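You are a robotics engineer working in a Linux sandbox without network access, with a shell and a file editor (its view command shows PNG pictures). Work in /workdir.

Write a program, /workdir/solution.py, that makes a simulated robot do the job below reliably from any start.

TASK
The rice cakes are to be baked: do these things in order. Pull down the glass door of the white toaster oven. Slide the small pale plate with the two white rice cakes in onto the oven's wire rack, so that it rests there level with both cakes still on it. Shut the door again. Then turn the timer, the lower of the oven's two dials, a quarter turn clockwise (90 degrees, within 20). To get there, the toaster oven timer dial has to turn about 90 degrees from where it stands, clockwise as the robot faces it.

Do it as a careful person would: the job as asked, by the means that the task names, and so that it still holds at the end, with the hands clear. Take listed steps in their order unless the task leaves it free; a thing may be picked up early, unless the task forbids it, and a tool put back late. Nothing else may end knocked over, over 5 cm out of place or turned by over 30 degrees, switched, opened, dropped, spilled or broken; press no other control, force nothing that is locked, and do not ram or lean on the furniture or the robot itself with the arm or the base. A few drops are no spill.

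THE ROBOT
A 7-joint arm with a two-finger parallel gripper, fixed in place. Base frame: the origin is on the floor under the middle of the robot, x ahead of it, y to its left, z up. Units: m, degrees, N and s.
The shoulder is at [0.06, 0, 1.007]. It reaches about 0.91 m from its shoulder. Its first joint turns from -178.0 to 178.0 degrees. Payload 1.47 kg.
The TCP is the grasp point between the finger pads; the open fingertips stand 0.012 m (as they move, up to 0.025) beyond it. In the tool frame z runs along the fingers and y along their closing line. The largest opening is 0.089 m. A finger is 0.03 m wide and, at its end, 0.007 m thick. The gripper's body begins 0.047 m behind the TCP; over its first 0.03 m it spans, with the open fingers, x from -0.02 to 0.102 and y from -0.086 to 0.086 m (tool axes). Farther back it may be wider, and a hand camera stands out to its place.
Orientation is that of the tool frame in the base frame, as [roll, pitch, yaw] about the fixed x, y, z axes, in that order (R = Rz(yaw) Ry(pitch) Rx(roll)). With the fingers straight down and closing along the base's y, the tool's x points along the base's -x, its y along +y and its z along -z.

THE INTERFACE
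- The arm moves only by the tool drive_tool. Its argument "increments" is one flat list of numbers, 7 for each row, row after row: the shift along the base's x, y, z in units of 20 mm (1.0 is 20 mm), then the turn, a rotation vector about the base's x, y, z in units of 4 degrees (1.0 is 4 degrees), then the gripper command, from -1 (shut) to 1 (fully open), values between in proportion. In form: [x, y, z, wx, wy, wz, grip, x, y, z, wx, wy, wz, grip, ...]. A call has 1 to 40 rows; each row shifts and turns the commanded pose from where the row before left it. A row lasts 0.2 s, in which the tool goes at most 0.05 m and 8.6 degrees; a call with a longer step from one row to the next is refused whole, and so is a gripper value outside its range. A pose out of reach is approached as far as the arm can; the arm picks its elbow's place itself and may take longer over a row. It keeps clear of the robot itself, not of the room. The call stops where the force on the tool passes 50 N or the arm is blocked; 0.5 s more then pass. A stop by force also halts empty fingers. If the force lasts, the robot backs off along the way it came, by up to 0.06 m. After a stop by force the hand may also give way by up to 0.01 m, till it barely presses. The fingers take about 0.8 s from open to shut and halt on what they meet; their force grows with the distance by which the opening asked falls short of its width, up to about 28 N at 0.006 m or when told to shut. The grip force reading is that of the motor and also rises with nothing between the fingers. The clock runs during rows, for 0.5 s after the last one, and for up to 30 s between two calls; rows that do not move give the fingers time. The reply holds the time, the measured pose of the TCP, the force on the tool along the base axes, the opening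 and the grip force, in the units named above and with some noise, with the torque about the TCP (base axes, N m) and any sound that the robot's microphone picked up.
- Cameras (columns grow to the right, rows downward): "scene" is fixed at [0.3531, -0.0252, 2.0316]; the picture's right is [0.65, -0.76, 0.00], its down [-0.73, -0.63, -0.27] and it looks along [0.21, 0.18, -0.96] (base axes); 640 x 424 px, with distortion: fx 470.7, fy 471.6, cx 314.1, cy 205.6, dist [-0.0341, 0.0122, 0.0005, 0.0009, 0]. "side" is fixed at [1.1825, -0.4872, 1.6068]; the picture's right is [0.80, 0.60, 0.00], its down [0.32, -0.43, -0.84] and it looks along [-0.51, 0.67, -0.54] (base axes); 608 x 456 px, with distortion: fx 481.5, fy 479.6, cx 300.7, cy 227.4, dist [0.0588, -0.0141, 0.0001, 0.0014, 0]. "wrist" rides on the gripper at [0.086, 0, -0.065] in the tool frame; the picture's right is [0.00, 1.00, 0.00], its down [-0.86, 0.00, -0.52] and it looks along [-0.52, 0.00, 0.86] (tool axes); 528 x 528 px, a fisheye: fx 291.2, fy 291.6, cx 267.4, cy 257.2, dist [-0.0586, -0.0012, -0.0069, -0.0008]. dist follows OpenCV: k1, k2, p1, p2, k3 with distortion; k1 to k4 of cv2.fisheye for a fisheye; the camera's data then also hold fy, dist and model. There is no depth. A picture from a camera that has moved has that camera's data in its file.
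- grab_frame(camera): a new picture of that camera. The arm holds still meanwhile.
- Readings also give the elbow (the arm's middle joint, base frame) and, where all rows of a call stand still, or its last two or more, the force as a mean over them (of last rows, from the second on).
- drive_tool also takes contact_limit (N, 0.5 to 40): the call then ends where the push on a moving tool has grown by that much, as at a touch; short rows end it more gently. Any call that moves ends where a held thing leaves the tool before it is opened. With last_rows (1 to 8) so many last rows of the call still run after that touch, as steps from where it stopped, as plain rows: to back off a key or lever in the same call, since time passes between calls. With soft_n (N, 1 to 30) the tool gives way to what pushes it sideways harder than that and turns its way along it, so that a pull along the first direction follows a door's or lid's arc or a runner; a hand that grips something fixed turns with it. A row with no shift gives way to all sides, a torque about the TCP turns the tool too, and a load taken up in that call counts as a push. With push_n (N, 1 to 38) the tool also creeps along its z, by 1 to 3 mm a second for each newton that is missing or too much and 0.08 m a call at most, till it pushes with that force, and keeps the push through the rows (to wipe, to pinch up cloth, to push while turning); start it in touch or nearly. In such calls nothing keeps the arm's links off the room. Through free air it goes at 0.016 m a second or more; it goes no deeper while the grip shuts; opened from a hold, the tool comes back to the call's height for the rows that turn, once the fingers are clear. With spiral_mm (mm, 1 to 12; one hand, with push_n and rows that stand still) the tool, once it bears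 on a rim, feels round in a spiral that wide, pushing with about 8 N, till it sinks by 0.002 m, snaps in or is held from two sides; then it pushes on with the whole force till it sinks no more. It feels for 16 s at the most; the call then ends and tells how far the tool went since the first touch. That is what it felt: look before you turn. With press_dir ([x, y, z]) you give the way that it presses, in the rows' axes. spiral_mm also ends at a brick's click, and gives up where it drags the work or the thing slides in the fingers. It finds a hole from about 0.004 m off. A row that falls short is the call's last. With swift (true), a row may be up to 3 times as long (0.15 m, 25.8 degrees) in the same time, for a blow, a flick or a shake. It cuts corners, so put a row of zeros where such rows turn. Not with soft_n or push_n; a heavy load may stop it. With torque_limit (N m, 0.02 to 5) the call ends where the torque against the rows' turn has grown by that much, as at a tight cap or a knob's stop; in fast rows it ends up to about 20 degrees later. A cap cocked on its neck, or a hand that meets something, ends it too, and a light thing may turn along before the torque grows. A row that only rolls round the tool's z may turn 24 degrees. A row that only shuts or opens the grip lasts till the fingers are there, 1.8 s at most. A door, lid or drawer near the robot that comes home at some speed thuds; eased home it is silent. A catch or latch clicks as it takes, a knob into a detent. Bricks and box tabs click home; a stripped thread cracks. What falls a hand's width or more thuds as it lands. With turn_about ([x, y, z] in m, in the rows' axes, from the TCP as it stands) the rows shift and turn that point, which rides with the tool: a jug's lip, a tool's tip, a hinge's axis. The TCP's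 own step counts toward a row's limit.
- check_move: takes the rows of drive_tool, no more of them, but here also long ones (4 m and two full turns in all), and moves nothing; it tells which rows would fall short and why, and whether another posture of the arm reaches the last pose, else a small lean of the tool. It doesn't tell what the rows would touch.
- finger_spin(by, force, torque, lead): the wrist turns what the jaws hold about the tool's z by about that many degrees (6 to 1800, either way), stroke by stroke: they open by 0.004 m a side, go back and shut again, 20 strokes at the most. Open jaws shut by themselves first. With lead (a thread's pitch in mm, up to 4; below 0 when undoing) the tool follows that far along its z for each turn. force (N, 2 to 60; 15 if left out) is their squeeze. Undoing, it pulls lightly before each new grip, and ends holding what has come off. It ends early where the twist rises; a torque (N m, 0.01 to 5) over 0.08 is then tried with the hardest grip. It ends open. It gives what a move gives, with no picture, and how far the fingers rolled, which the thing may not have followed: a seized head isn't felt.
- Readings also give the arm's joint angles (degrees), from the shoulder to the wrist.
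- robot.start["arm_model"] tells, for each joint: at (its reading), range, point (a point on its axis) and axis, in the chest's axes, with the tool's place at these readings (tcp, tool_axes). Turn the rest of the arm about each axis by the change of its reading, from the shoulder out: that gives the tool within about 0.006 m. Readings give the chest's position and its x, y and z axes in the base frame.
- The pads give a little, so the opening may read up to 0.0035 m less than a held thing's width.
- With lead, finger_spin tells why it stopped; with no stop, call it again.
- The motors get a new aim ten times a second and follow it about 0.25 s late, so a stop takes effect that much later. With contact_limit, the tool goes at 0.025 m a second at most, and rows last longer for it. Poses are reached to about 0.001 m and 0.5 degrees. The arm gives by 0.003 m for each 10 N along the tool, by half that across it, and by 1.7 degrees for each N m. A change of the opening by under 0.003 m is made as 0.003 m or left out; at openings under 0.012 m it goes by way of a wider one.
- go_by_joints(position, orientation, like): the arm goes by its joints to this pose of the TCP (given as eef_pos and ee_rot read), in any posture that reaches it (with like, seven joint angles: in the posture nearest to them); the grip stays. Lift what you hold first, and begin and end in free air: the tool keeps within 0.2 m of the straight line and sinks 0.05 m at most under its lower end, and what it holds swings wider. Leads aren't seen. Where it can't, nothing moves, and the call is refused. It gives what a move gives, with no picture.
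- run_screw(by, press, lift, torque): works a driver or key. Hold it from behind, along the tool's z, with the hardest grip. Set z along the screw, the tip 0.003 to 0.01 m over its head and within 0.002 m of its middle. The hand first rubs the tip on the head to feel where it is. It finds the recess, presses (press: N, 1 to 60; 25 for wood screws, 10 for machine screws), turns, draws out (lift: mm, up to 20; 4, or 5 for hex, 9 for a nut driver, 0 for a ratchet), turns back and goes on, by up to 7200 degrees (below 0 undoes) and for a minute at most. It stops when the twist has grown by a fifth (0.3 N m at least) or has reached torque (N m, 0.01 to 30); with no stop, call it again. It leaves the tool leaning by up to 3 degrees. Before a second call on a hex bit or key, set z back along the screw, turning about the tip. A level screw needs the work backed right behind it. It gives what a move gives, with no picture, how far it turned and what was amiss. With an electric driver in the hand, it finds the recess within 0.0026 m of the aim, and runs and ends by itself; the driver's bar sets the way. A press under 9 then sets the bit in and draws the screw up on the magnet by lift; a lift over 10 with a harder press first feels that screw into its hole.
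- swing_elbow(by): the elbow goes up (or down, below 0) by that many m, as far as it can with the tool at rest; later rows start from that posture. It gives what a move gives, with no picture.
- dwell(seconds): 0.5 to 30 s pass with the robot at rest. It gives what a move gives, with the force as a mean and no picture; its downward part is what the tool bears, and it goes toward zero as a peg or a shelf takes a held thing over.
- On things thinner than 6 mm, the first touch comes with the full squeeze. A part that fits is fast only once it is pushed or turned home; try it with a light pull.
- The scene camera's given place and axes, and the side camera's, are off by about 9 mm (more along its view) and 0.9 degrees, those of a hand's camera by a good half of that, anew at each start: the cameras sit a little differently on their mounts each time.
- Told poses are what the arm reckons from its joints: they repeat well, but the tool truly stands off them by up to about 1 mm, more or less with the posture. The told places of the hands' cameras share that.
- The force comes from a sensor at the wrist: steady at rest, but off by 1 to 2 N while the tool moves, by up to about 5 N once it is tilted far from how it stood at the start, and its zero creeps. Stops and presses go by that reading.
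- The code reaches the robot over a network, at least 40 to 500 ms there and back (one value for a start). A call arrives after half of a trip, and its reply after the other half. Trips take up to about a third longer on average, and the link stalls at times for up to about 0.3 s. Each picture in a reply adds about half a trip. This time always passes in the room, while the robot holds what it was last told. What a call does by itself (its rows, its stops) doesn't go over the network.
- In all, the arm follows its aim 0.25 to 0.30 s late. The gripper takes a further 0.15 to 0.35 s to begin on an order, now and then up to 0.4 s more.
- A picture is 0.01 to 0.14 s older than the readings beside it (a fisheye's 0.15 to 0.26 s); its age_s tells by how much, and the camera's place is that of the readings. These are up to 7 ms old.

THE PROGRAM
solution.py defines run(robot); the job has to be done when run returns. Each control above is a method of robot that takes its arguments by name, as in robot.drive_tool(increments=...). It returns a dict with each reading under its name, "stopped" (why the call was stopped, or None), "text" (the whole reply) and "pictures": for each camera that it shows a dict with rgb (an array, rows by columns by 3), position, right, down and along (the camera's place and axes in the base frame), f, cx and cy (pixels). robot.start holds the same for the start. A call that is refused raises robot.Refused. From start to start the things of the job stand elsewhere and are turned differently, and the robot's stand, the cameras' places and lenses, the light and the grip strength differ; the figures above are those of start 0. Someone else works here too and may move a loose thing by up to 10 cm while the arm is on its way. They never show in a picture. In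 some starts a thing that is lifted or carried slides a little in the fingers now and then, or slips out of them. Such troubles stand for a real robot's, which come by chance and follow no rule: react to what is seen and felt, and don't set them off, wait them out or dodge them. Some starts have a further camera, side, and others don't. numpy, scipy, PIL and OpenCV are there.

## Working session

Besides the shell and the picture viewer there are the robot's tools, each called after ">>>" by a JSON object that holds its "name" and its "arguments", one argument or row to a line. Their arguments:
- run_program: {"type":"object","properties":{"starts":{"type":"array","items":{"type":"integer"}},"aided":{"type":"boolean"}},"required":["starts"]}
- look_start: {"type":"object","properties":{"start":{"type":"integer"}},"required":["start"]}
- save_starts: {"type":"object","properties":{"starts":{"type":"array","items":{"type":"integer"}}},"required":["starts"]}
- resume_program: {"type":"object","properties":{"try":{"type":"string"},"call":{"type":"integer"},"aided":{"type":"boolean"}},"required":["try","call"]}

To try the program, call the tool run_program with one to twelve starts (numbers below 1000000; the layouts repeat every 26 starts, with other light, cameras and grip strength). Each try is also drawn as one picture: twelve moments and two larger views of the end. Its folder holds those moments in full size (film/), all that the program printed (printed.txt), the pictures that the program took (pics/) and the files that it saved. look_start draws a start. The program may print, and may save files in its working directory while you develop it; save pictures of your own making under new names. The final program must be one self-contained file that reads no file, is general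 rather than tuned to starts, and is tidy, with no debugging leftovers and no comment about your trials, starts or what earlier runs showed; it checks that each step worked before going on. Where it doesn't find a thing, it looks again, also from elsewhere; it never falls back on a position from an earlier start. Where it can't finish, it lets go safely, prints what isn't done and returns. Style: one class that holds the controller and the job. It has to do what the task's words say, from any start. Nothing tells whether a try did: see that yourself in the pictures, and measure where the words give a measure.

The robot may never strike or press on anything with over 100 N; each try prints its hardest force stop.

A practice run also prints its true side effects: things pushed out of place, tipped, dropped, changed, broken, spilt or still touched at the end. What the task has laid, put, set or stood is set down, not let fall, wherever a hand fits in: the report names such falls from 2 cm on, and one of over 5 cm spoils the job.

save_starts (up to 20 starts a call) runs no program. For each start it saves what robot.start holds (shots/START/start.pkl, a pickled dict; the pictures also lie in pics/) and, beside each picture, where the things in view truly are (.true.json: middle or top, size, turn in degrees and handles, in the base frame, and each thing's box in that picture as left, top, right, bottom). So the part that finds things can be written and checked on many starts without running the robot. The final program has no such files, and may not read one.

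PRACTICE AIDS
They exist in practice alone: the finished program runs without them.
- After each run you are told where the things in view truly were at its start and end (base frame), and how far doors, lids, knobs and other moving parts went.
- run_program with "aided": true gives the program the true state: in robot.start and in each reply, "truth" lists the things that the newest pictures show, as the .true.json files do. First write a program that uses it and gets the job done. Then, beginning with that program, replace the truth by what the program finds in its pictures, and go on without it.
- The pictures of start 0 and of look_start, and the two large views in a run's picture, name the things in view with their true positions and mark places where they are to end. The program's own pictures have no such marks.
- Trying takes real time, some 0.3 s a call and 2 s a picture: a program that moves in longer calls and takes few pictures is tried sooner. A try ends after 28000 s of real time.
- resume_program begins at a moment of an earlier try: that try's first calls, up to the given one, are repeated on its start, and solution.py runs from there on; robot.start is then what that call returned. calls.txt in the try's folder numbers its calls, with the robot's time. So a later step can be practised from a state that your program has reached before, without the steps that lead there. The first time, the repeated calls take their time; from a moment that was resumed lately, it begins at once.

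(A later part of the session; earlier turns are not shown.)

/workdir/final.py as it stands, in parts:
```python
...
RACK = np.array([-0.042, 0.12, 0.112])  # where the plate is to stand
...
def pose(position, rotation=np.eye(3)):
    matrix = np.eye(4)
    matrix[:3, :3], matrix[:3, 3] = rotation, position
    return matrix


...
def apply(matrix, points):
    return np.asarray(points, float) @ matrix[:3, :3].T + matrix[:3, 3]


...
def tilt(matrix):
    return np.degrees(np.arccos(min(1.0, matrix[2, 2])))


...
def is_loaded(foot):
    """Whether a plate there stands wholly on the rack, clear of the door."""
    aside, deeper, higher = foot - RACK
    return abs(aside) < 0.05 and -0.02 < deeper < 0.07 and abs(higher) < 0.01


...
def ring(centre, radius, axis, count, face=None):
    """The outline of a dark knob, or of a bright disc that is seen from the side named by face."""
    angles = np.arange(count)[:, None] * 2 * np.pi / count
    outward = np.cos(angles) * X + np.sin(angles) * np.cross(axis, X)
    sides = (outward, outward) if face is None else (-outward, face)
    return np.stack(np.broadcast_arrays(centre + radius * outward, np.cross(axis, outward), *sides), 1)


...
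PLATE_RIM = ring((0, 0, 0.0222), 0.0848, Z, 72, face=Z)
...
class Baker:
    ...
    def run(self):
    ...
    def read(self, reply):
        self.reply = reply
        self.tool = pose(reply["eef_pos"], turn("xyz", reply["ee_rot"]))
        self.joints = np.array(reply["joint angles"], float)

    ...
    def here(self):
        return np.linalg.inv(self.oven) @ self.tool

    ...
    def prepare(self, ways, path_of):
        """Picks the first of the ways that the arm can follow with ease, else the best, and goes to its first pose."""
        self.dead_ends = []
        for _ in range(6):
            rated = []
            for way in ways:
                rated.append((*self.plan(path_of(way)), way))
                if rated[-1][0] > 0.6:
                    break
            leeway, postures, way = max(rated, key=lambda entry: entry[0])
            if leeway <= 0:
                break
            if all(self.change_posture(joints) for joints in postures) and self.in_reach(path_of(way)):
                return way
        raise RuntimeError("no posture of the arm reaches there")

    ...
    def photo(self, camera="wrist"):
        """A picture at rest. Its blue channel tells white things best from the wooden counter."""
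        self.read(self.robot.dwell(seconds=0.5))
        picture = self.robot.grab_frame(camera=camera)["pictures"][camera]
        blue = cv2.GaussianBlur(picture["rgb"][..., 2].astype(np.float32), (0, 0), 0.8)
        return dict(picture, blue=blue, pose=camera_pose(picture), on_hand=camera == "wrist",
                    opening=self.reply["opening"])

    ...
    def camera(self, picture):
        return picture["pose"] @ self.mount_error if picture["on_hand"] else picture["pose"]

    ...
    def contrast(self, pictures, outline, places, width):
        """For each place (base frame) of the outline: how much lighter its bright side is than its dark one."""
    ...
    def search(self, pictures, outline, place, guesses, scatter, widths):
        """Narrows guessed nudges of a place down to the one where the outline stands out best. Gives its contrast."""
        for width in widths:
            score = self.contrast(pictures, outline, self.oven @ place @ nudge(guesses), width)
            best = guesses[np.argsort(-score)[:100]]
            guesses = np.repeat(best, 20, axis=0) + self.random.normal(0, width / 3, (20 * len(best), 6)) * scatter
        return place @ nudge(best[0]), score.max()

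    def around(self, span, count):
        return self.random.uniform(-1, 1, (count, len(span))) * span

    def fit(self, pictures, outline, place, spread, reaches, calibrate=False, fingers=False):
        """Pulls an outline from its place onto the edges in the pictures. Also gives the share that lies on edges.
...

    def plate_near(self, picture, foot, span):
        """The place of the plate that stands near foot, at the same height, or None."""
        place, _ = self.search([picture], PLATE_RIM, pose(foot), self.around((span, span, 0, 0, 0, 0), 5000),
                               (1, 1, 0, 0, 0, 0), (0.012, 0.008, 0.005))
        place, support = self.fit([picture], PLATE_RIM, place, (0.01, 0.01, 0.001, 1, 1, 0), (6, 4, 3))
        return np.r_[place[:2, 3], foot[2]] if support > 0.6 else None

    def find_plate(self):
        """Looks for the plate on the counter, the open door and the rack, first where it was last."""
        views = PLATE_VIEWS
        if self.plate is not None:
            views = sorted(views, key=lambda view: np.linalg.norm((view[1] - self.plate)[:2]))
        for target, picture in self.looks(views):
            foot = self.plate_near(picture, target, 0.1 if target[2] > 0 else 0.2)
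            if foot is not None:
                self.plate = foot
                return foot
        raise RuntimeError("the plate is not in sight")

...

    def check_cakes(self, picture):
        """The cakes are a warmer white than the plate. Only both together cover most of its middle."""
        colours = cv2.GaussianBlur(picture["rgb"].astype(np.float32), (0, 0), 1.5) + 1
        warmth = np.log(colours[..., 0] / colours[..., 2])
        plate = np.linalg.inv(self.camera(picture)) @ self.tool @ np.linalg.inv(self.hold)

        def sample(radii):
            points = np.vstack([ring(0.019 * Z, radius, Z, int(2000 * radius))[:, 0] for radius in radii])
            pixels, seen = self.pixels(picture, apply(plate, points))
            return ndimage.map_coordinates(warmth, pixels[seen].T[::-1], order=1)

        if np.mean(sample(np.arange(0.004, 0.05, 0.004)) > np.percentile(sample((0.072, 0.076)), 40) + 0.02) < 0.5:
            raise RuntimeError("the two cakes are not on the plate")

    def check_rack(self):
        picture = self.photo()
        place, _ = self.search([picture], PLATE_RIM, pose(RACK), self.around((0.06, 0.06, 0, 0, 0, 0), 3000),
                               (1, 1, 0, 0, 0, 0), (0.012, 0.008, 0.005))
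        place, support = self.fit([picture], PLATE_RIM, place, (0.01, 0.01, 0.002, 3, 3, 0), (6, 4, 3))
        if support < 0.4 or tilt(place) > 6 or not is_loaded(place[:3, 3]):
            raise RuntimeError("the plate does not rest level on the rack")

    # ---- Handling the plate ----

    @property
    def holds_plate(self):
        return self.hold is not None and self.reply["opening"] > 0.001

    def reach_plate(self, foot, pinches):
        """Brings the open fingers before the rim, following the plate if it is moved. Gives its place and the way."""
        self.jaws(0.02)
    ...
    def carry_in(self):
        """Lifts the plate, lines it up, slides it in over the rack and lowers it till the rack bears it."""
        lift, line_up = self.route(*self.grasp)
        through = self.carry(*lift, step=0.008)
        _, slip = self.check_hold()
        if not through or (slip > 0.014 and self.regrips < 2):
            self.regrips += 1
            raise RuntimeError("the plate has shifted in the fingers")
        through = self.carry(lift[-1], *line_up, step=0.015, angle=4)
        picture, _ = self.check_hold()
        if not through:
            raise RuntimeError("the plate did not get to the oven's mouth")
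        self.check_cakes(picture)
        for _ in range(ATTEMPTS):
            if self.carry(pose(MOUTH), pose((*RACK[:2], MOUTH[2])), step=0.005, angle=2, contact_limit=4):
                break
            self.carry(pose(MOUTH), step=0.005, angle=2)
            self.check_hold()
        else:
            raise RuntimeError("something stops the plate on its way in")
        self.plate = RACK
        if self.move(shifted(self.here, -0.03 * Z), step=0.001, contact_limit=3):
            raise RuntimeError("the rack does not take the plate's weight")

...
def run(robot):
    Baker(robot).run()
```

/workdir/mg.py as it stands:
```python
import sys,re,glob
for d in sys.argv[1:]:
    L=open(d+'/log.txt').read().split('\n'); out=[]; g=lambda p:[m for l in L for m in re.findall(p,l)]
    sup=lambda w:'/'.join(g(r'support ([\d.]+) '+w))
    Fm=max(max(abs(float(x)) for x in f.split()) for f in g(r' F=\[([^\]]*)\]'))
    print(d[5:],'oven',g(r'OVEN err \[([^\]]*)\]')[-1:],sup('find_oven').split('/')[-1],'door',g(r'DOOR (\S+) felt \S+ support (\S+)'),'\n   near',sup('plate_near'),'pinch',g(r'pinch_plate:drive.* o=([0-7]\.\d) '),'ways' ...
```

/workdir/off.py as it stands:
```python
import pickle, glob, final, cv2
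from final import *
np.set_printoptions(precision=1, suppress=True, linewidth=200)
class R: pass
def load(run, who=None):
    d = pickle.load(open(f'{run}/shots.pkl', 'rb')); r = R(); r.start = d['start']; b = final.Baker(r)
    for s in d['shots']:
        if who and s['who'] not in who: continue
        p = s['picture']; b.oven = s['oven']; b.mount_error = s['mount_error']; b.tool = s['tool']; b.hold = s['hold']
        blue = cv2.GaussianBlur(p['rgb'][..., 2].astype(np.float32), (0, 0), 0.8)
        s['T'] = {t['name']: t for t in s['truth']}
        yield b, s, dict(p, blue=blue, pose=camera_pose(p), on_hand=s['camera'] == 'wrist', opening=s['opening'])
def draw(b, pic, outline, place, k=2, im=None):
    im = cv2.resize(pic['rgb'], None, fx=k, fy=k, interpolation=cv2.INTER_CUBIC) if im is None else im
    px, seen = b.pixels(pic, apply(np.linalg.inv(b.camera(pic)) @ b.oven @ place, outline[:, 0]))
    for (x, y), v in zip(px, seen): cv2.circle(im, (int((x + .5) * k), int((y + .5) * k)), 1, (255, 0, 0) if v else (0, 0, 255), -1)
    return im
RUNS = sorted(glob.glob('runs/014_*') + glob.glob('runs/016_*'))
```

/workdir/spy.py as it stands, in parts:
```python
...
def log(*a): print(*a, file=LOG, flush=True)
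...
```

```bash
cd /workdir; export OMP_NUM_THREADS=1; python3 mg.py runs/030_* | grep -v "^   near" | cut -c1-175; cat > t26.py <<'EOF'
from off import *
from multiprocessing import Pool
def cakes(self,picture,place):
    colours = cv2.GaussianBlur(picture["rgb"].astype(np.float32), (0, 0), 1.5) + 1
    warmth = np.log(colours[..., 0] / colours[..., 2])
    plate = np.linalg.inv(self.camera(picture)) @ self.oven @ place
    def sample(radii):
        points = np.vstack([ring(0.019 * Z, radius, Z, int(2000 * radius))[:, 0] for radius in radii])
        pixels, seen = self.pixels(picture, apply(plate, points))
        return ndimage.map_coordinates(warmth, pixels[seen].T[::-1], order=1)
    return np.mean(sample(np.arange(0.004, 0.05, 0.004)) > np.percentile(sample((0.072, 0.076)), 40) + 0.02)
def job(run):
    o=[]
    for b,s,p in load(run,('door_angle','check_rack','find_plate','reach_plate')):
        if s['who']=='door_angle' and s['T'].get('toaster oven door',{}).get('now',0)<80: continue
        kind={'door_angle':'rack-','check_rack':'rack+'}.get(s['who'],'counter+'); t=RACK
        if kind=='counter+':
            if 'small plate' not in s['T'] or s['n']>130: continue
            t=apply(np.linalg.inv(b.oven),s['T']['small plate']['centre'])*(1,1,0)
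        g,sc=b.search([p],PLATE_RIM,pose(t),b.around((0.1,0.1,0,0,0,0),5000),(1,1,0,0,0,0),(0.012,0.008,0.005))
        a,q=b.fit([p],PLATE_RIM,g,(0.01,0.01,0.001,1,1,0),(6,4,3))
        o.append((kind,[q,sc,b.contrast([p],PLATE_RIM,(b.oven@a)[None],0.012)[0],cakes(b,p,a)]))
    return o
if __name__=='__main__':
    with Pool(2) as P: R=[o for r in P.map(job,sorted(glob.glob('runs/02[3-6]_*')+glob.glob('runs/030_*')),chunksize=1) for o in r]
    np.set_printoptions(precision=2)
    for k in ('rack+','rack-','counter+'):
        v=np.sort([x for kk,x in R if kk==k],0); print(k,len(v),'support,score,c12,cakes  low',v[0],v[1],'high',v[-2],v[-1])
EOF
timeout 560 python3 t26.py
```

```text
030_start27 oven ['-1.2 -0.4  0. '] 0.97 door [('87.7', '1.0'), ('0.0', '1.0')] 
   hold 0.94/1.0 slip ['5.3', '3.4'] tilts ['4', '1'] rack 0.65 ['[-33.9 116.  125. ] tilt 0'] timer ['0.3', '91.5'] 1.0/1.0 Fmax 10.0 refused 0 fails 0
030_start32 oven ['-0.7  0.6  0. '] 0.95 door [('87.8', '1.0'), ('-0.2', '0.89')] 
   hold 0.7/0.98 slip ['5.0', '9.0'] tilts ['2', '2'] rack 0.72 ['[-43.1 111.  125. ] tilt 0'] timer ['1.3', '92.9'] 1.0/1.0 Fmax 11.5 refused 0 fails 0
030_start35 oven [' 0.7  0.4 -1.8'] 0.98 door [('87.9', '0.93'), ('1.7', '0.75')] 
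   hold 0.69/0.96 slip ['3.4', '3.6'] tilts ['3', '0'] rack 0.62 ['[-47. 123. 125.] tilt 0'] timer ['0.4', '90.1'] 1.0/0.97 Fmax 9.2 refused 0 fails 0
030_start37 oven ['-0.8 -0.3  0. '] 0.97 door [('88.0', '1.0'), ('-0.3', '0.97')] 
   hold 0.98/0.91 slip ['4.1', '7.4'] tilts ['4', '1'] rack 0.81 ['[-42.4 111.7 125. ] tilt 0'] timer ['-0.1', '91.3'] 1.0/1.0 Fmax 7.7 refused 0 fails 0
030_start39 oven ['-0.7 -0.6  0.6'] 0.97 door [('88.8', '1.0'), ('-1.0', '0.84')] 
   hold 0.78/0.91 slip ['3.2', '1.9'] tilts ['0', '1'] rack 0.72 ['[-41.7 116.7 125. ] tilt 0'] timer ['1.7', '94.4'] 1.0/1.0 Fmax 6.3 refused 0 fails 0
030_start40 oven [' 0.1 -0.7 -0.1'] 0.98 door [('87.8', '1.0'), ('2.5', '0.78')] 
   hold 0.84/0.96 slip ['6.5', '6.1'] tilts ['4', '1'] rack 0.74 ['[-43.1 118.1 125. ] tilt 0'] timer ['0.7', '92.6'] 1.0/1.0 Fmax 8.0 refused 0 fails 0
030_start42 oven ['-0.3 -0.3 -0.6'] 0.98 door [('87.9', '1.0'), ('-0.1', '0.85')] 
   hold 0.77/0.96 slip ['1.9', '3.3'] tilts ['2', '1'] rack 0.75 ['[-43.8 110.3 125. ] tilt 0'] timer ['-0.8', '90.1'] 1.0/1.0 Fmax 7.2 refused 0 fails 0
030_start43 oven [' 0.2 -0.3  0.2'] 0.97 door [('87.8', '1.0'), ('-0.0', '0.86')] 
   hold 0.85/0.94 slip ['3.6', '5.2'] tilts ['2', '1'] rack 0.69 ['[-40.3 109.6 125. ] tilt 0'] timer ['-0.1', '90.7'] 1.0/1.0 Fmax 8.9 refused 0 fails 0
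rack+ 31 support,score,c12,cakes  low [0.65 0.32 0.16 0.7 ] [0.65 0.34 0.21 0.71] high [0.81 0.49 0.4  0.88] [0.81 0.53 0.44 0.9 ]
rack- 32 support,score,c12,cakes  low [0.44 0.12 0.03 0.04] [0.44 0.13 0.04 0.18] high [0.57 0.2  0.25 0.66] [0.57 0.21 0.25 0.67]
counter+ 150 support,score,c12,cakes  low [0.92 0.19 0.15 0.52] [0.95 0.2  0.16 0.52] high [1.   0.6  0.51 0.86] [1.   0.61 0.51 0.88]
```

```bash
cd /workdir; export OMP_NUM_THREADS=1; cp final.py final_v2.py; python3 - <<'EOF'
s=open('final.py').read()
def rep(a,b):
    global s
    assert s.count(a)==1,a; s=s.replace(a,b)
i=s.index('    def plate_near('); j=s.index('    def find_plate(')
s=s[:i]+'''    def plate_near(self, picture, foot, span):
        """The place of the plate that stands level near foot, at the same height, or None."""
        place, contrast = self.search([picture], PLATE_RIM, pose(foot), self.around((span, span, 0, 0, 0, 0), 5000),
                                      (1, 1, 0, 0, 0, 0), (0.012, 0.008, 0.005))
        place, support = self.fit([picture], PLATE_RIM, place, (0.01, 0.01, 0.002, 2, 2, 0), (6, 4, 3))
        # In the oven the far rim is lost in the dark, and the rack's wires offer edges of their own.
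        clear = support > 0.6 if foot[2] < RACK[2] else support > 0.45 and contrast > 0.25
        level = tilt(place) < 6 and abs(place[2, 3] - foot[2]) < 0.01
        return np.r_[place[:2, 3], foot[2]] if clear and level else None

'''+s[j:]
i=s.index('    def check_rack('); j=s.index('    # ---- Handling the plate')
s=s[:i]+'''    def check_rack(self):
        picture = self.photo()
        foot = self.plate_near(picture, RACK, 0.06)
        if foot is None or not is_loaded(foot):
            raise RuntimeError("the plate does not rest level on the rack")
        self.check_cakes(picture, pose(foot))

'''+s[j:]
rep('def check_cakes(self, picture):','def check_cakes(self, picture, place):')
rep('plate = np.linalg.inv(self.camera(picture)) @ self.tool @ np.linalg.inv(self.hold)','plate = np.linalg.inv(self.camera(picture)) @ self.oven @ place')
rep('        self.check_cakes(picture)\n','        self.check_cakes(picture, self.here @ np.linalg.inv(self.hold))\n')
open('final.py','w').write(s)
EOF
cat > t27.py <<'EOF'
from off import *
from multiprocessing import Pool
def job(run):
    o=[]
    for b,s,p in load(run,('door_angle','check_rack','find_plate','reach_plate')):
        if not hasattr(b,'_f'):
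            b._f=b.fit
            def fit(*a,b=b,**k):
                r=b._f(*a,**k); b.last=r; return r
            b.fit=fit
        if s['who']=='door_angle' and s['T'].get('toaster oven door',{}).get('now',0)<80: continue
        b.photo=lambda p=p:p
        if s['who'] in('door_angle','check_rack'):
            try: b.check_rack(); ok=True
            except RuntimeError as e: ok=False
            o.append((s['who'],ok,tilt(b.last[0]),abs(b.last[0][2,3]-RACK[2])*1e3,0))
        elif 'small plate' in s['T'] and not (run.endswith('026_start39') and s['n']>160):
            c=apply(np.linalg.inv(b.oven),s['T']['small plate']['centre']); z=0 if c[2]<0.03 else 0.033 if c[2]<0.08 else RACK[2]; t=np.r_[c[:2],z]
            f=b.plate_near(p,t+(0.02,0.02,0),0.12)
            o.append((f'near{z}',f is not None,tilt(b.last[0]),abs(b.last[0][2,3]-z)*1e3,np.linalg.norm(b.last[0][:2,3]-t[:2])*1e3))
    return o
if __name__=='__main__':
    runs=[r for r in sorted(glob.glob('runs/02[3-9]_*')+glob.glob('runs/030_*'))]
    with Pool(2) as P: R=[o for r in P.map(job,runs,chunksize=1) for o in r]
    for k in sorted({r[0] for r in R}):
        v=np.array([r[1:] for r in R if r[0]==k],float); print(k,len(v),'passed',int(v[:,0].sum()),'max tilt,dz,err',v[:,1:].max(0))
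EOF
timeout 560 python3 t27.py
```

```text
check_rack 35 passed 33 max tilt,dz,err [3.3 4.8 0. ]
door_angle 32 passed 0 max tilt,dz,err [5.6 4.7 0. ]
near0 172 passed 172 max tilt,dz,err [1.6 2.9 5.9]
near0.033 10 passed 10 max tilt,dz,err [1.5 3.6 4.7]
near0.112 12 passed 10 max tilt,dz,err [1.9 2.1 1.8]
```

```bash
cd /workdir; export OMP_NUM_THREADS=1; python3 - <<'EOF'
from off import *
for run in ('runs/028_start0','runs/029_start0'):
    for b,s,p in load(run,('find_plate','reach_plate','check_rack')):
        if 'small plate' not in s['T']: continue
        c=apply(np.linalg.inv(b.oven),s['T']['small plate']['centre'])
        if c[2]<0.1: continue
        t=np.r_[c[:2],RACK[2]]
        g,sc=b.search([p],PLATE_RIM,pose(t),b.around((0.12,0.12,0,0,0,0),5000),(1,1,0,0,0,0),(0.012,0.008,0.005))
        a,q=b.fit([p],PLATE_RIM,g,(0.01,0.01,0.002,2,2,0),(6,4,3))
        print(run[5:8],s['n'],s['who'],'n=%.0f tcp n=%.0f'%(c[1]*1e3,b.here[1,3]*1e3),round(sc,2),round(q,2))
EOF
```

```text
028 30 check_rack n=83 tcp n=-141 0.56 0.89
028 40 find_plate n=83 tcp n=-61 0.38 0.8
028 51 reach_plate n=83 tcp n=-121 0.55 0.85
028 54 reach_plate n=83 tcp n=-34 0.25 0.81
028 74 find_plate n=83 tcp n=-62 0.37 0.76
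028 85 reach_plate n=83 tcp n=-122 0.56 0.88
028 88 reach_plate n=83 tcp n=-34 0.26 0.9
028 109 find_plate n=83 tcp n=-63 0.39 0.76
028 117 reach_plate n=83 tcp n=-120 0.55 0.86
028 120 reach_plate n=83 tcp n=-33 0.25 0.76
029 30 check_rack n=85 tcp n=-139 0.53 0.83
029 41 find_plate n=85 tcp n=-62 0.39 0.8
029 51 reach_plate n=85 tcp n=-119 0.53 0.81
029 54 reach_plate n=85 tcp n=-32 0.24 0.8
029 71 check_rack n=113 tcp n=-111 0.46 0.71
```

```bash
cd /workdir; export OMP_NUM_THREADS=1; python3 - <<'EOF'
s=open('final.py').read()
def rep(a,b):
    global s
    assert s.count(a)==1,a; s=s.replace(a,b)
rep('''        # In the oven the far rim is lost in the dark, and the rack's wires offer edges of their own.
        clear = support > 0.6 if foot[2] < RACK[2] else support > 0.45 and contrast > 0.25
''','''        clear = support > 0.65 or (foot[2] >= RACK[2] and contrast > 0.26)  # in the oven the far rim is in the dark
''')
open('final.py','w').write(s)
EOF
timeout 560 python3 t27.py; python3 -m pyflakes final.py 2>&1 | head; awk 'length>120{print FILENAME": "FNR}' final.py; python3 - <<'EOF'
import re,ast
s=open('/workdir/final.py').read(); t=ast.parse(s)
names=[n.name for n in ast.walk(t) if isinstance(n,ast.FunctionDef)]+re.findall(r'^([A-Z_]+) =',s,re.M)+re.findall(r'self\.(\w+) =',s)
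print('used once:',[n for n in set(names) if len(re.findall(r'\b'+n+r'\b',s))<2])
print([l.strip() for l in s.split('\n') if re.search(r'truth|open\(|pickle|trial|earlier|debug|TODO',l)])
EOF
awk '/# ---- Handling the plate/,/# ---- The timer/' final.py | sed -n 42,125p
```

```text
check_rack 35 passed 33 max tilt,dz,err [3.3 4.8 0. ]
door_angle 32 passed 0 max tilt,dz,err [5.6 4.7 0. ]
near0 172 passed 172 max tilt,dz,err [1.6 2.9 5.9]
near0.033 10 passed 10 max tilt,dz,err [1.5 3.6 4.7]
near0.112 12 passed 12 max tilt,dz,err [1.9 2.1 1.8]
python3.13: No module named pyflakes
used once: ['__init__']
[]
            self.let_go()

    def carry(self, *plates, **options):
        """Takes the plate through poses, so the hand makes up for how it sits. Tells whether it got through."""
        return self.move(*[plate @ self.hold for plate in plates], **options)

    def carry_in(self):
        """Lifts the plate, lines it up, slides it in over the rack and lowers it till the rack bears it."""
        lift, line_up = self.route(*self.grasp)
        through = self.carry(*lift, step=0.008)
        _, slip = self.check_hold()
        if not through or (slip > 0.014 and self.regrips < 2):
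            self.regrips += 1
            raise RuntimeError("the plate has shifted in the fingers")
        through = self.carry(lift[-1], *line_up, step=0.015, angle=4)
        picture, _ = self.check_hold()
        if not through:
            raise RuntimeError("the plate did not get to the oven's mouth")
        self.check_cakes(picture, self.here @ np.linalg.inv(self.hold))
        for _ in range(ATTEMPTS):
            if self.carry(pose(MOUTH), pose((*RACK[:2], MOUTH[2])), step=0.005, angle=2, contact_limit=4):
                break
            self.carry(pose(MOUTH), step=0.005, angle=2)
            self.check_hold()
        else:
            raise RuntimeError("something stops the plate on its way in")
        self.plate = RACK
        if self.move(shifted(self.here, -0.03 * Z), step=0.001, contact_limit=3):
            raise RuntimeError("the rack does not take the plate's weight")

    def put_back(self):
        """Takes the plate, if it is still held, back along its route and lowers it to where it stood."""
        if not self.holds_plate:
            return
        foot, way = self.grasp
        lift, line_up = self.route(foot, way)
        path = [plate @ self.hold for plate in [pose(RACK), *line_up[::-1]]]
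        path += [plate @ self.rim_pose(way[2]) for plate in lift[::-1]]
        places = np.array(path)[:, :3, 3]
        leg = np.argmin(segment_distance(self.here[:3, 3], places[:-1], places[1:]))
        self.plate = foot
        if self.move(*path[leg + 1:], step=0.01, angle=4):
            self.move(self.approach(foot, way)[2], step=0.003, contact_limit=8)
        elif self.holds_plate:
            raise RuntimeError("the plate did not get back to where it stood")

    def let_go(self):
        """Opens the fingers and draws them low over the rim and away."""
        self.hold = None
        self.jaws(0.014)
        start = self.here
        back = -np.r_[start[:2, 2], 0] / np.linalg.norm(start[:2, 2])
        self.move(*[shifted(start, distance * back + rise * Z)
                    for distance, rise in ((0, 0.003), (0.02, 0.011), (0.06, 0.011))], step=0.004)
        self.move(shifted(start, 0.14 * back + 0.1 * Z))

    def load_plate(self):
        if self.hold is not None:
            self.put_back()
            self.let_go()
        foot = self.find_plate()
        if not is_loaded(foot):
            self.pinch_plate(foot)
            try:
                self.carry_in()
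            except (RuntimeError, self.robot.Refused):
                self.put_back()
                self.let_go()
                raise
            self.let_go()
        self.check_rack()

    # ---- The timer ----
```

```bash
cd /workdir; python3 - <<'EOF'
s=open('final.py').read()
a='leeway, postures, way = max(rated, key=lambda entry: entry[0])'
assert s.count(a)==1
open('final.py','w').write(s.replace(a,'leeway, postures, way = max(rated, key=lambda entry: entry[0], default=(0, [], None))'))
EOF
cp final.py solution.py; python3 -c "import solution; print('ok')"; md5sum solution.py
```

```text
ok
a1b96ffc55b49cdf7796474db8c87566  solution.py
```

>>> {"name": "run_program", "arguments": {
  "starts": [20,21,22,23,24,25],
  "aided": false
}}

```text
start 20: the program ran to its end; ended at 301 s after 156 calls; force stops 0; side effects: none; picture: runs/031_start20/film.png
truly, at the start (base frame, m): toaster oven door middle [0.564, 0.336, 0.988], turned to -0.0 degrees (shut 0.0, open 88.0); small plate middle [1.017, -0.049, 0.862], turned 152.0 degrees; toaster oven timer dial middle [0.703, 0.178, 0.94], turned to 0.0 degrees (shut 0.0, open 270.0)
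truly, at the end (base frame, m): toaster oven door middle [0.564, 0.336, 0.988], turned to -0.0 degrees (shut 0.0, open 88.0); small plate middle [0.645, 0.419, 0.975], turned -165.0 degrees; toaster oven timer dial middle [0.703, 0.178, 0.94], turned to 90.3 degrees (shut 0.0, open 270.0); toaster oven temperature dial middle [0.703, 0.178, 1.035], turned to 0.0 degrees (shut 0.0, open 270.0); hard rice cake middle [0.624, 0.414, 0.975], turned -166.0 degrees; hard rice cake middle [0.669, 0.425, 0.975], turned -166.0 degrees; seasoning drawer middle [0.849, 0.256, 0.718], slid to 0.0 (shut 0.0, open 0.328)
truly, parts that move: toaster oven door turns from 0 (shut) to 88 (open) degrees: -0 at the start, -0 to 88 on the way, -0 at the end; toaster oven timer dial turns from 0 (shut) to 270 (open) degrees: 0 at the start, 0 to 90.8 on the way, 90.3 at the end; toaster oven temperature dial turns from 0 (shut) to 270 (open) degrees: 0 at the start, 0 to 0 on the way, 0 at the end; seasoning drawer slides from 0 (shut) to 328 (open) mm: 0 at the start, 0 to 0 on the way, 0 at the end; kitchen timer minute key slides from 0 (shut) to 2 (open) mm: -0 at the start, -0 to -0 on the way, -0 at the end; rice cooker stop button slides from 0 (shut) to 2 (open) mm: -0 at the start, -0 to -0 on the way, -0 at the end; kitchen timer seconds key slides from 0 (shut) to 2 (open) mm: -0 at the start, -0 to -0 on the way, -0 at the end; kitchen timer start key slides from 0 (shut) to 2 (open) mm: -0 at the start, -0 to -0 on the way, -0 at the end
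The rice cakes are in the oven, the door is shut and the timer is set.

start 21: the program ran to its end; ended at 234 s after 149 calls; force stops 0; side effects: none; picture: runs/031_start21/film.png
truly, at the start (base frame, m): toaster oven door middle [0.548, -0.494, 0.988], turned to -0.0 degrees (shut 0.0, open 88.0); small plate middle [0.351, -0.821, 0.862], turned -5.0 degrees; toaster oven timer dial middle [0.39, -0.632, 0.94], turned to 0.0 degrees (shut 0.0, open 270.0); toaster oven temperature dial middle [0.39, -0.632, 1.035], turned to 0.0 degrees (shut 0.0, open 270.0)
truly, at the end (base frame, m): toaster oven door middle [0.548, -0.494, 0.988], turned to -0.0 degrees (shut 0.0, open 88.0); small plate middle [0.633, -0.574, 0.975], turned -5.0 degrees; toaster oven timer dial middle [0.39, -0.632, 0.94], turned to 90.8 degrees (shut 0.0, open 270.0); toaster oven temperature dial middle [0.39, -0.632, 1.035], turned to 0.0 degrees (shut 0.0, open 270.0); hard rice cake middle [0.612, -0.574, 0.975], turned -5.0 degrees; hard rice cake middle [0.657, -0.578, 0.975], turned -6.0 degrees; seasoning drawer middle [0.467, -0.778, 0.718], slid to 0.0 (shut 0.0, open 0.328)
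truly, parts that move: toaster oven door turns from 0 (shut) to 88 (open) degrees: -0 at the start, -0 to 88 on the way, -0 at the end; toaster oven timer dial turns from 0 (shut) to 270 (open) degrees: 0 at the start, 0 to 91.1 on the way, 90.8 at the end; toaster oven temperature dial turns from 0 (shut) to 270 (open) degrees: 0 at the start, 0 to 0 on the way, 0 at the end; seasoning drawer slides from 0 (shut) to 328 (open) mm: 0 at the start, 0 to 0 on the way, 0 at the end; kitchen timer minute key slides from 0 (shut) to 2 (open) mm: -0 at the start, -0 to -0 on the way, -0 at the end; kitchen timer seconds key slides from 0 (shut) to 2 (open) mm: -0 at the start, -0 to -0 on the way, -0 at the end; snack drawer slides from 0 (shut) to 328 (open) mm: 0 at the start, 0 to 0 on the way, 0 at the end; dish dryer timer turns from 0 (shut) to 180 (open) degrees: 0 at the start, 0 to 0 on the way, 0 at the end
The rice cakes are in the oven, the door is shut and the timer is set.

start 22: the program ran to its end; ended at 358 s after 219 calls; force stops 0; side effects: none; picture: runs/031_start22/film.png
truly, at the start (base frame, m): toaster oven door middle [0.564, 0.336, 0.988], turned to -0.0 degrees (shut 0.0, open 88.0); small plate middle [0.899, 0.11, 0.862], turned 54.0 degrees; toaster oven timer dial middle [0.703, 0.178, 0.94], turned to 0.0 degrees (shut 0.0, open 270.0)
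truly, at the end (base frame, m): toaster oven door middle [0.564, 0.336, 0.988], turned to -0.0 degrees (shut 0.0, open 88.0); small plate middle [0.649, 0.429, 0.975], turned 81.0 degrees; toaster oven timer dial middle [0.703, 0.178, 0.94], turned to 91.1 degrees (shut 0.0, open 270.0); toaster oven temperature dial middle [0.703, 0.178, 1.035], turned to 0.0 degrees (shut 0.0, open 270.0); hard rice cake middle [0.646, 0.413, 0.975], turned 81.0 degrees; seasoning drawer middle [0.849, 0.256, 0.718], slid to 0.0 (shut 0.0, open 0.328); hard rice cake middle [0.651, 0.453, 0.975], turned 82.0 degrees
truly, parts that move: toaster oven door turns from 0 (shut) to 88 (open) degrees: -0 at the start, -0 to 88 on the way, -0 at the end; toaster oven timer dial turns from 0 (shut) to 270 (open) degrees: 0 at the start, 0 to 91.5 on the way, 91.1 at the end; toaster oven temperature dial turns from 0 (shut) to 270 (open) degrees: 0 at the start, 0 to 0 on the way, 0 at the end; seasoning drawer slides from 0 (shut) to 328 (open) mm: 0 at the start, 0 to 0 on the way, 0 at the end; kitchen timer minute key slides from 0 (shut) to 2 (open) mm: -0 at the start, -0 to -0 on the way, -0 at the end; rice cooker stop button slides from 0 (shut) to 2 (open) mm: -0 at the start, -0 to -0 on the way, -0 at the end; kitchen timer seconds key slides from 0 (shut) to 2 (open) mm: -0 at the start, -0 to -0 on the way, -0 at the end; kitchen timer start key slides from 0 (shut) to 2 (open) mm: -0 at the start, -0 to -0 on the way, -0 at the end
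Could not put the plate on the rack: the plate has slipped out of the fingers.
The rice cakes are in the oven, the door is shut and the timer is set.

start 23: the program ran to its end; ended at 291 s after 172 calls; force stops 0; side effects: none; picture: runs/031_start23/film.png
truly, at the start (base frame, m): toaster oven door middle [0.564, 0.336, 0.988], turned to -0.0 degrees (shut 0.0, open 88.0); small plate middle [0.9, 0.129, 0.862], turned -53.0 degrees; toaster oven timer dial middle [0.703, 0.178, 0.94], turned to 0.0 degrees (shut 0.0, open 270.0)
truly, at the end (base frame, m): toaster oven door middle [0.564, 0.336, 0.988], turned to -0.0 degrees (shut 0.0, open 88.0); small plate middle [0.646, 0.415, 0.975], turned -38.0 degrees; toaster oven timer dial middle [0.703, 0.178, 0.94], turned to 90.8 degrees (shut 0.0, open 270.0); toaster oven temperature dial middle [0.703, 0.178, 1.035], turned to 0.0 degrees (shut 0.0, open 270.0); hard rice cake middle [0.662, 0.403, 0.975], turned -38.0 degrees; hard rice cake middle [0.627, 0.431, 0.975], turned -38.0 degrees; seasoning drawer middle [0.849, 0.255, 0.718], slid to 0.0 (shut 0.0, open 0.328)
truly, parts that move: toaster oven door turns from 0 (shut) to 88 (open) degrees: -0 at the start, -0 to 88 on the way, -0 at the end; toaster oven timer dial turns from 0 (shut) to 270 (open) degrees: 0 at the start, 0 to 91.2 on the way, 90.8 at the end; toaster oven temperature dial turns from 0 (shut) to 270 (open) degrees: 0 at the start, 0 to 0 on the way, 0 at the end; seasoning drawer slides from 0 (shut) to 328 (open) mm: 0 at the start, 0 to 0 on the way, 0 at the end; kitchen timer minute key slides from 0 (shut) to 2 (open) mm: -0 at the start, -0 to -0 on the way, -0 at the end; rice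 cooker stop button slides from 0 (shut) to 2 (open) mm: -0 at the start, -0 to -0 on the way, -0 at the end; snack drawer slides from 0 (shut) to 328 (open) mm: 0 at the start, 0 to 0 on the way, 0 at the end; lunch box drawer slides from 0 (shut) to 328 (open) mm: 0 at the start, 0 to 0 on the way, 0 at the end
The rice cakes are in the oven, the door is shut and the timer is set.

start 24: the program ran to its end; ended at 367 s after 184 calls; force stops 0; side effects: none; picture: runs/031_start24/film.png
truly, at the start (base frame, m): toaster oven door middle [0.352, 0.478, 0.988], turned to -0.0 degrees (shut 0.0, open 88.0); small plate middle [0.718, 0.221, 0.862], turned -157.0 degrees; toaster oven timer dial middle [0.491, 0.319, 0.94], turned to 0.0 degrees (shut 0.0, open 270.0); toaster oven temperature dial middle [0.491, 0.319, 1.035], turned to 0.0 degrees (shut 0.0, open 270.0)
truly, at the end (base frame, m): toaster oven door middle [0.352, 0.478, 0.988], turned to -0.0 degrees (shut 0.0, open 88.0); small plate middle [0.426, 0.558, 0.975], turned -156.0 degrees; toaster oven timer dial middle [0.491, 0.319, 0.94], turned to 90.1 degrees (shut 0.0, open 270.0); toaster oven temperature dial middle [0.491, 0.319, 1.035], turned to 0.0 degrees (shut 0.0, open 270.0); hard rice cake middle [0.413, 0.556, 0.975], turned -156.0 degrees; hard rice cake middle [0.451, 0.57, 0.975], turned -156.0 degrees; seasoning drawer middle [0.637, 0.397, 0.718], slid to 0.0 (shut 0.0, open 0.328)
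truly, parts that move: toaster oven door turns from 0 (shut) to 88 (open) degrees: -0 at the start, -0 to 88 on the way, -0 at the end; toaster oven timer dial turns from 0 (shut) to 270 (open) degrees: 0 at the start, 0 to 90.6 on the way, 90.1 at the end; toaster oven temperature dial turns from 0 (shut) to 270 (open) degrees: 0 at the start, 0 to 0 on the way, 0 at the end; seasoning drawer slides from 0 (shut) to 328 (open) mm: 0 at the start, 0 to 0 on the way, 0 at the end; dish dryer timer turns from 0 (shut) to 180 (open) degrees: 0 at the start, 0 to 0 on the way, 0 at the end; cloth drawer slides from 0 (shut) to 328 (open) mm: 0 at the start, 0 to 0 on the way, 0 at the end; kitchen timer minute key slides from 0 (shut) to 2 (open) mm: -0 at the start, -0 to -0 on the way, -0 at the end; rice cooker stop button slides from 0 (shut) to 2 (open) mm: -0 at the start, -0 to -0 on the way, -0 at the end
The rice cakes are in the oven, the door is shut and the timer is set.

start 25: the program ran to its end; ended at 255 s after 151 calls; force stops 0; side effects: none; picture: runs/031_start25/film.png
truly, at the start (base frame, m): toaster oven door middle [0.564, 0.336, 0.988], turned to -0.0 degrees (shut 0.0, open 88.0); small plate middle [0.909, 0.063, 0.862], turned -54.0 degrees; toaster oven timer dial middle [0.703, 0.178, 0.94], turned to 0.0 degrees (shut 0.0, open 270.0)
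truly, at the end (base frame, m): toaster oven door middle [0.564, 0.336, 0.988], turned to -0.0 degrees (shut 0.0, open 88.0); small plate middle [0.641, 0.42, 0.975], turned -39.0 degrees; toaster oven timer dial middle [0.703, 0.178, 0.94], turned to 89.6 degrees (shut 0.0, open 270.0); toaster oven temperature dial middle [0.703, 0.178, 1.035], turned to 0.0 degrees (shut 0.0, open 270.0); hard rice cake middle [0.659, 0.407, 0.975], turned -39.0 degrees; hard rice cake middle [0.623, 0.435, 0.975], turned -41.0 degrees; seasoning drawer middle [0.849, 0.256, 0.718], slid to 0.0 (shut 0.0, open 0.328)
truly, parts that move: toaster oven door turns from 0 (shut) to 88 (open) degrees: -0 at the start, -0 to 88 on the way, -0 at the end; toaster oven timer dial turns from 0 (shut) to 270 (open) degrees: 0 at the start, 0 to 90 on the way, 89.6 at the end; toaster oven temperature dial turns from 0 (shut) to 270 (open) degrees: 0 at the start, 0 to 0 on the way, 0 at the end; seasoning drawer slides from 0 (shut) to 328 (open) mm: 0 at the start, 0 to 0 on the way, 0 at the end; kitchen timer minute key slides from 0 (shut) to 2 (open) mm: -0 at the start, -0 to -0 on the way, -0 at the end; rice cooker stop button slides from 0 (shut) to 2 (open) mm: -0 at the start, -0 to -0 on the way, -0 at the end; kitchen timer seconds key slides from 0 (shut) to 2 (open) mm: -0 at the start, -0 to -0 on the way, -0 at the end; kitchen timer start key slides from 0 (shut) to 2 (open) mm: -0 at the start, -0 to -0 on the way, -0 at the end
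The rice cakes are in the oven, the door is shut and the timer is set.
```

```bash
cd /workdir; md5sum solution.py final.py; ls runs/031_start22/pics | grep png | tr '\n' ' '; echo; awk '$2>85 && $2<200' runs/031_start22/calls.txt | grep -v go_by | cut -c1-60 | tr '\n' ';'
```

```text
a1b96ffc55b49cdf7796474db8c87566  solution.py
a1b96ffc55b49cdf7796474db8c87566  final.py
000_scene.png 000_side.png 000_wrist.png 002_scene.png 004_wrist.png 006_side.png 017_wrist.png 023_wrist.png 033_wrist.png 044_wrist.png 076_wrist.png 085_wrist.png 092_wrist.png 096_wrist.png 112_wrist.png 115_wrist.png 123_wrist.png 133_wrist.png 141_wrist.png 145_wrist.png 158_wrist.png 162_wrist.png 179_wrist.png 182_wrist.png 189_wrist.png 194_wrist.png 203_wrist.png 232_wrist.png 241_wrist.png 256_wrist.png 
60 86.8 s drive_tool;61 88.0 s dwell;62 88.2 s grab_frame;68 95.8 s check_move;69 97.0 s dwell;70 97.2 s grab_frame;71 98.8 s drive_tool;74 101.9 s check_move;75 103.0 s dwell;76 103.2 s grab_frame;77 107.8 s drive_tool;78 109.0 s dwell;79 109.2 s grab_frame;80 110.4 s drive_tool;81 112.7 s drive_tool;82 114.2 s drive_tool;83 115.6 s drive_tool;84 119.7 s drive_tool;85 121.3 s drive_tool;86 122.7 s drive_tool;90 126.9 s check_move;91 128.1 s dwell;92 128.2 s grab_frame;93 132.8 s drive_tool;94 134.0 s dwell;95 134.2 s grab_frame;96 135.4 s drive_tool;97 137.8 s drive_tool;98 139.3 s drive_tool;99 142.9 s drive_tool;100 144.1 s dwell;101 144.2 s grab_frame;102 145.8 s drive_tool;103 149.9 s drive_tool;104 151.5 s drive_tool;108 155.6 s check_move;109 156.8 s dwell;110 157.0 s grab_frame;111 158.6 s drive_tool;115 162.7 s check_move;116 163.9 s dwell;117 164.2 s grab_frame;118 168.8 s drive_tool;119 170.0 s dwell;120 170.2 s grab_frame;121 171.4 s drive_tool;122 173.7 s drive_tool;123 175.0 s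 drive_tool;124 176.3 s drive_tool;125 180.4 s drive_tool;126 182.1 s drive_tool;127 183.4 s drive_tool;130 187.7 s check_move;131 188.9 s dwell;132 189.0 s grab_frame;133 193.6 s drive_tool;134 194.8 s dwell;135 194.9 s grab_frame;136 196.1 s drive_tool;137 198.4 s drive_tool;
```

View /workdir/runs/031_start22/film.png

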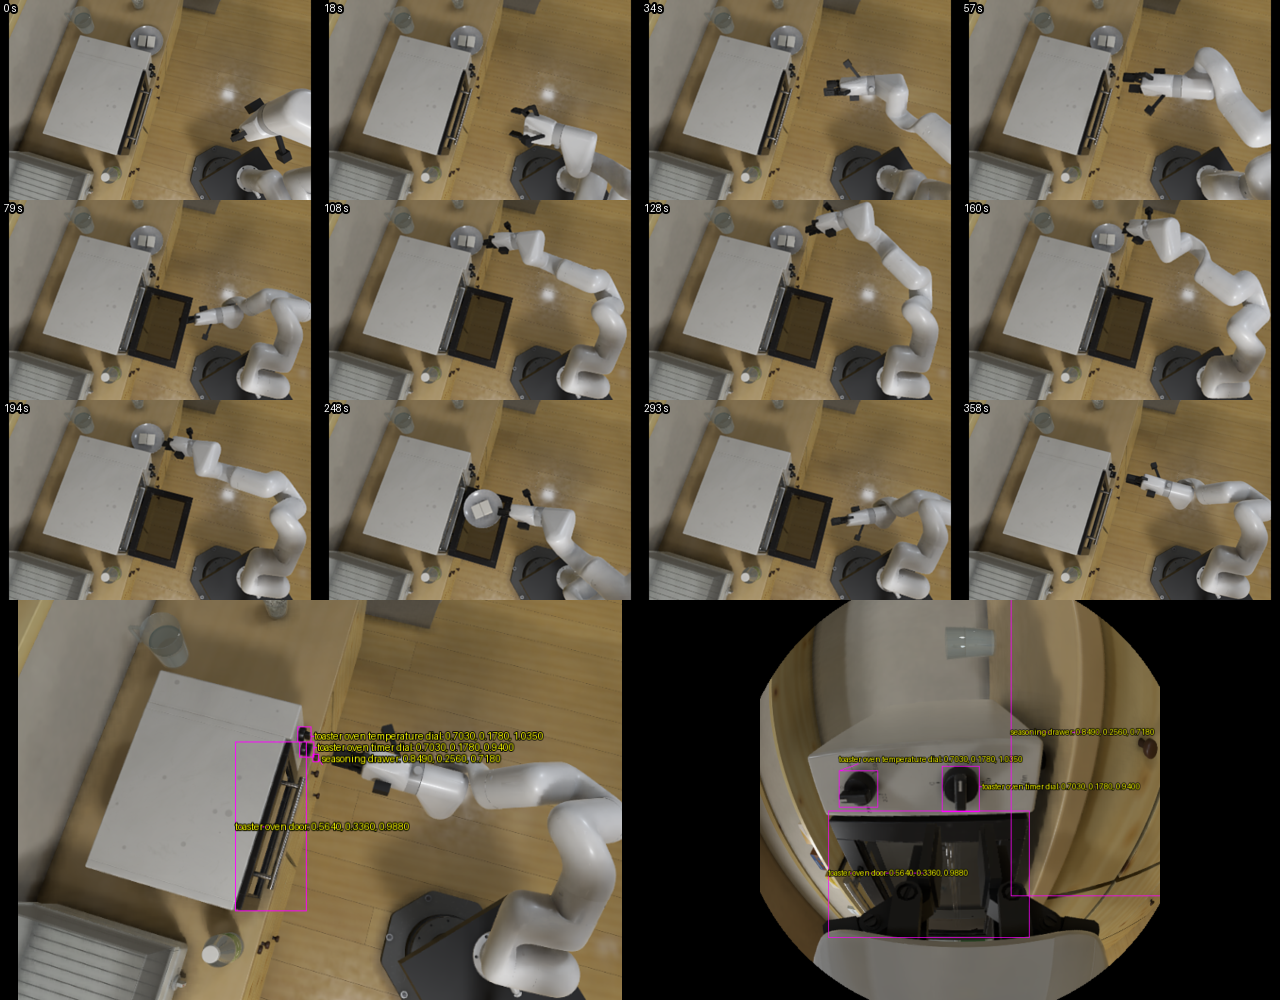

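```bash
cd /workdir; python3 - <<'EOF'
import cv2, numpy as np, json
d='runs/031_start22/pics/'
cv2.imwrite('v.png', cv2.resize(np.hstack([cv2.imread(d+f'{n}_wrist.png') for n in (115,123,133,203)]),None,fx=0.7,fy=0.7,interpolation=cv2.INTER_AREA))
for n in (115,123): print(n,json.load(open(d+f'{n}_wrist.json'))['position'])
EOF
```

```text
115 [0.8819, -0.079, 0.9425]
123 [0.9027, -0.0632, 1.0164]
```

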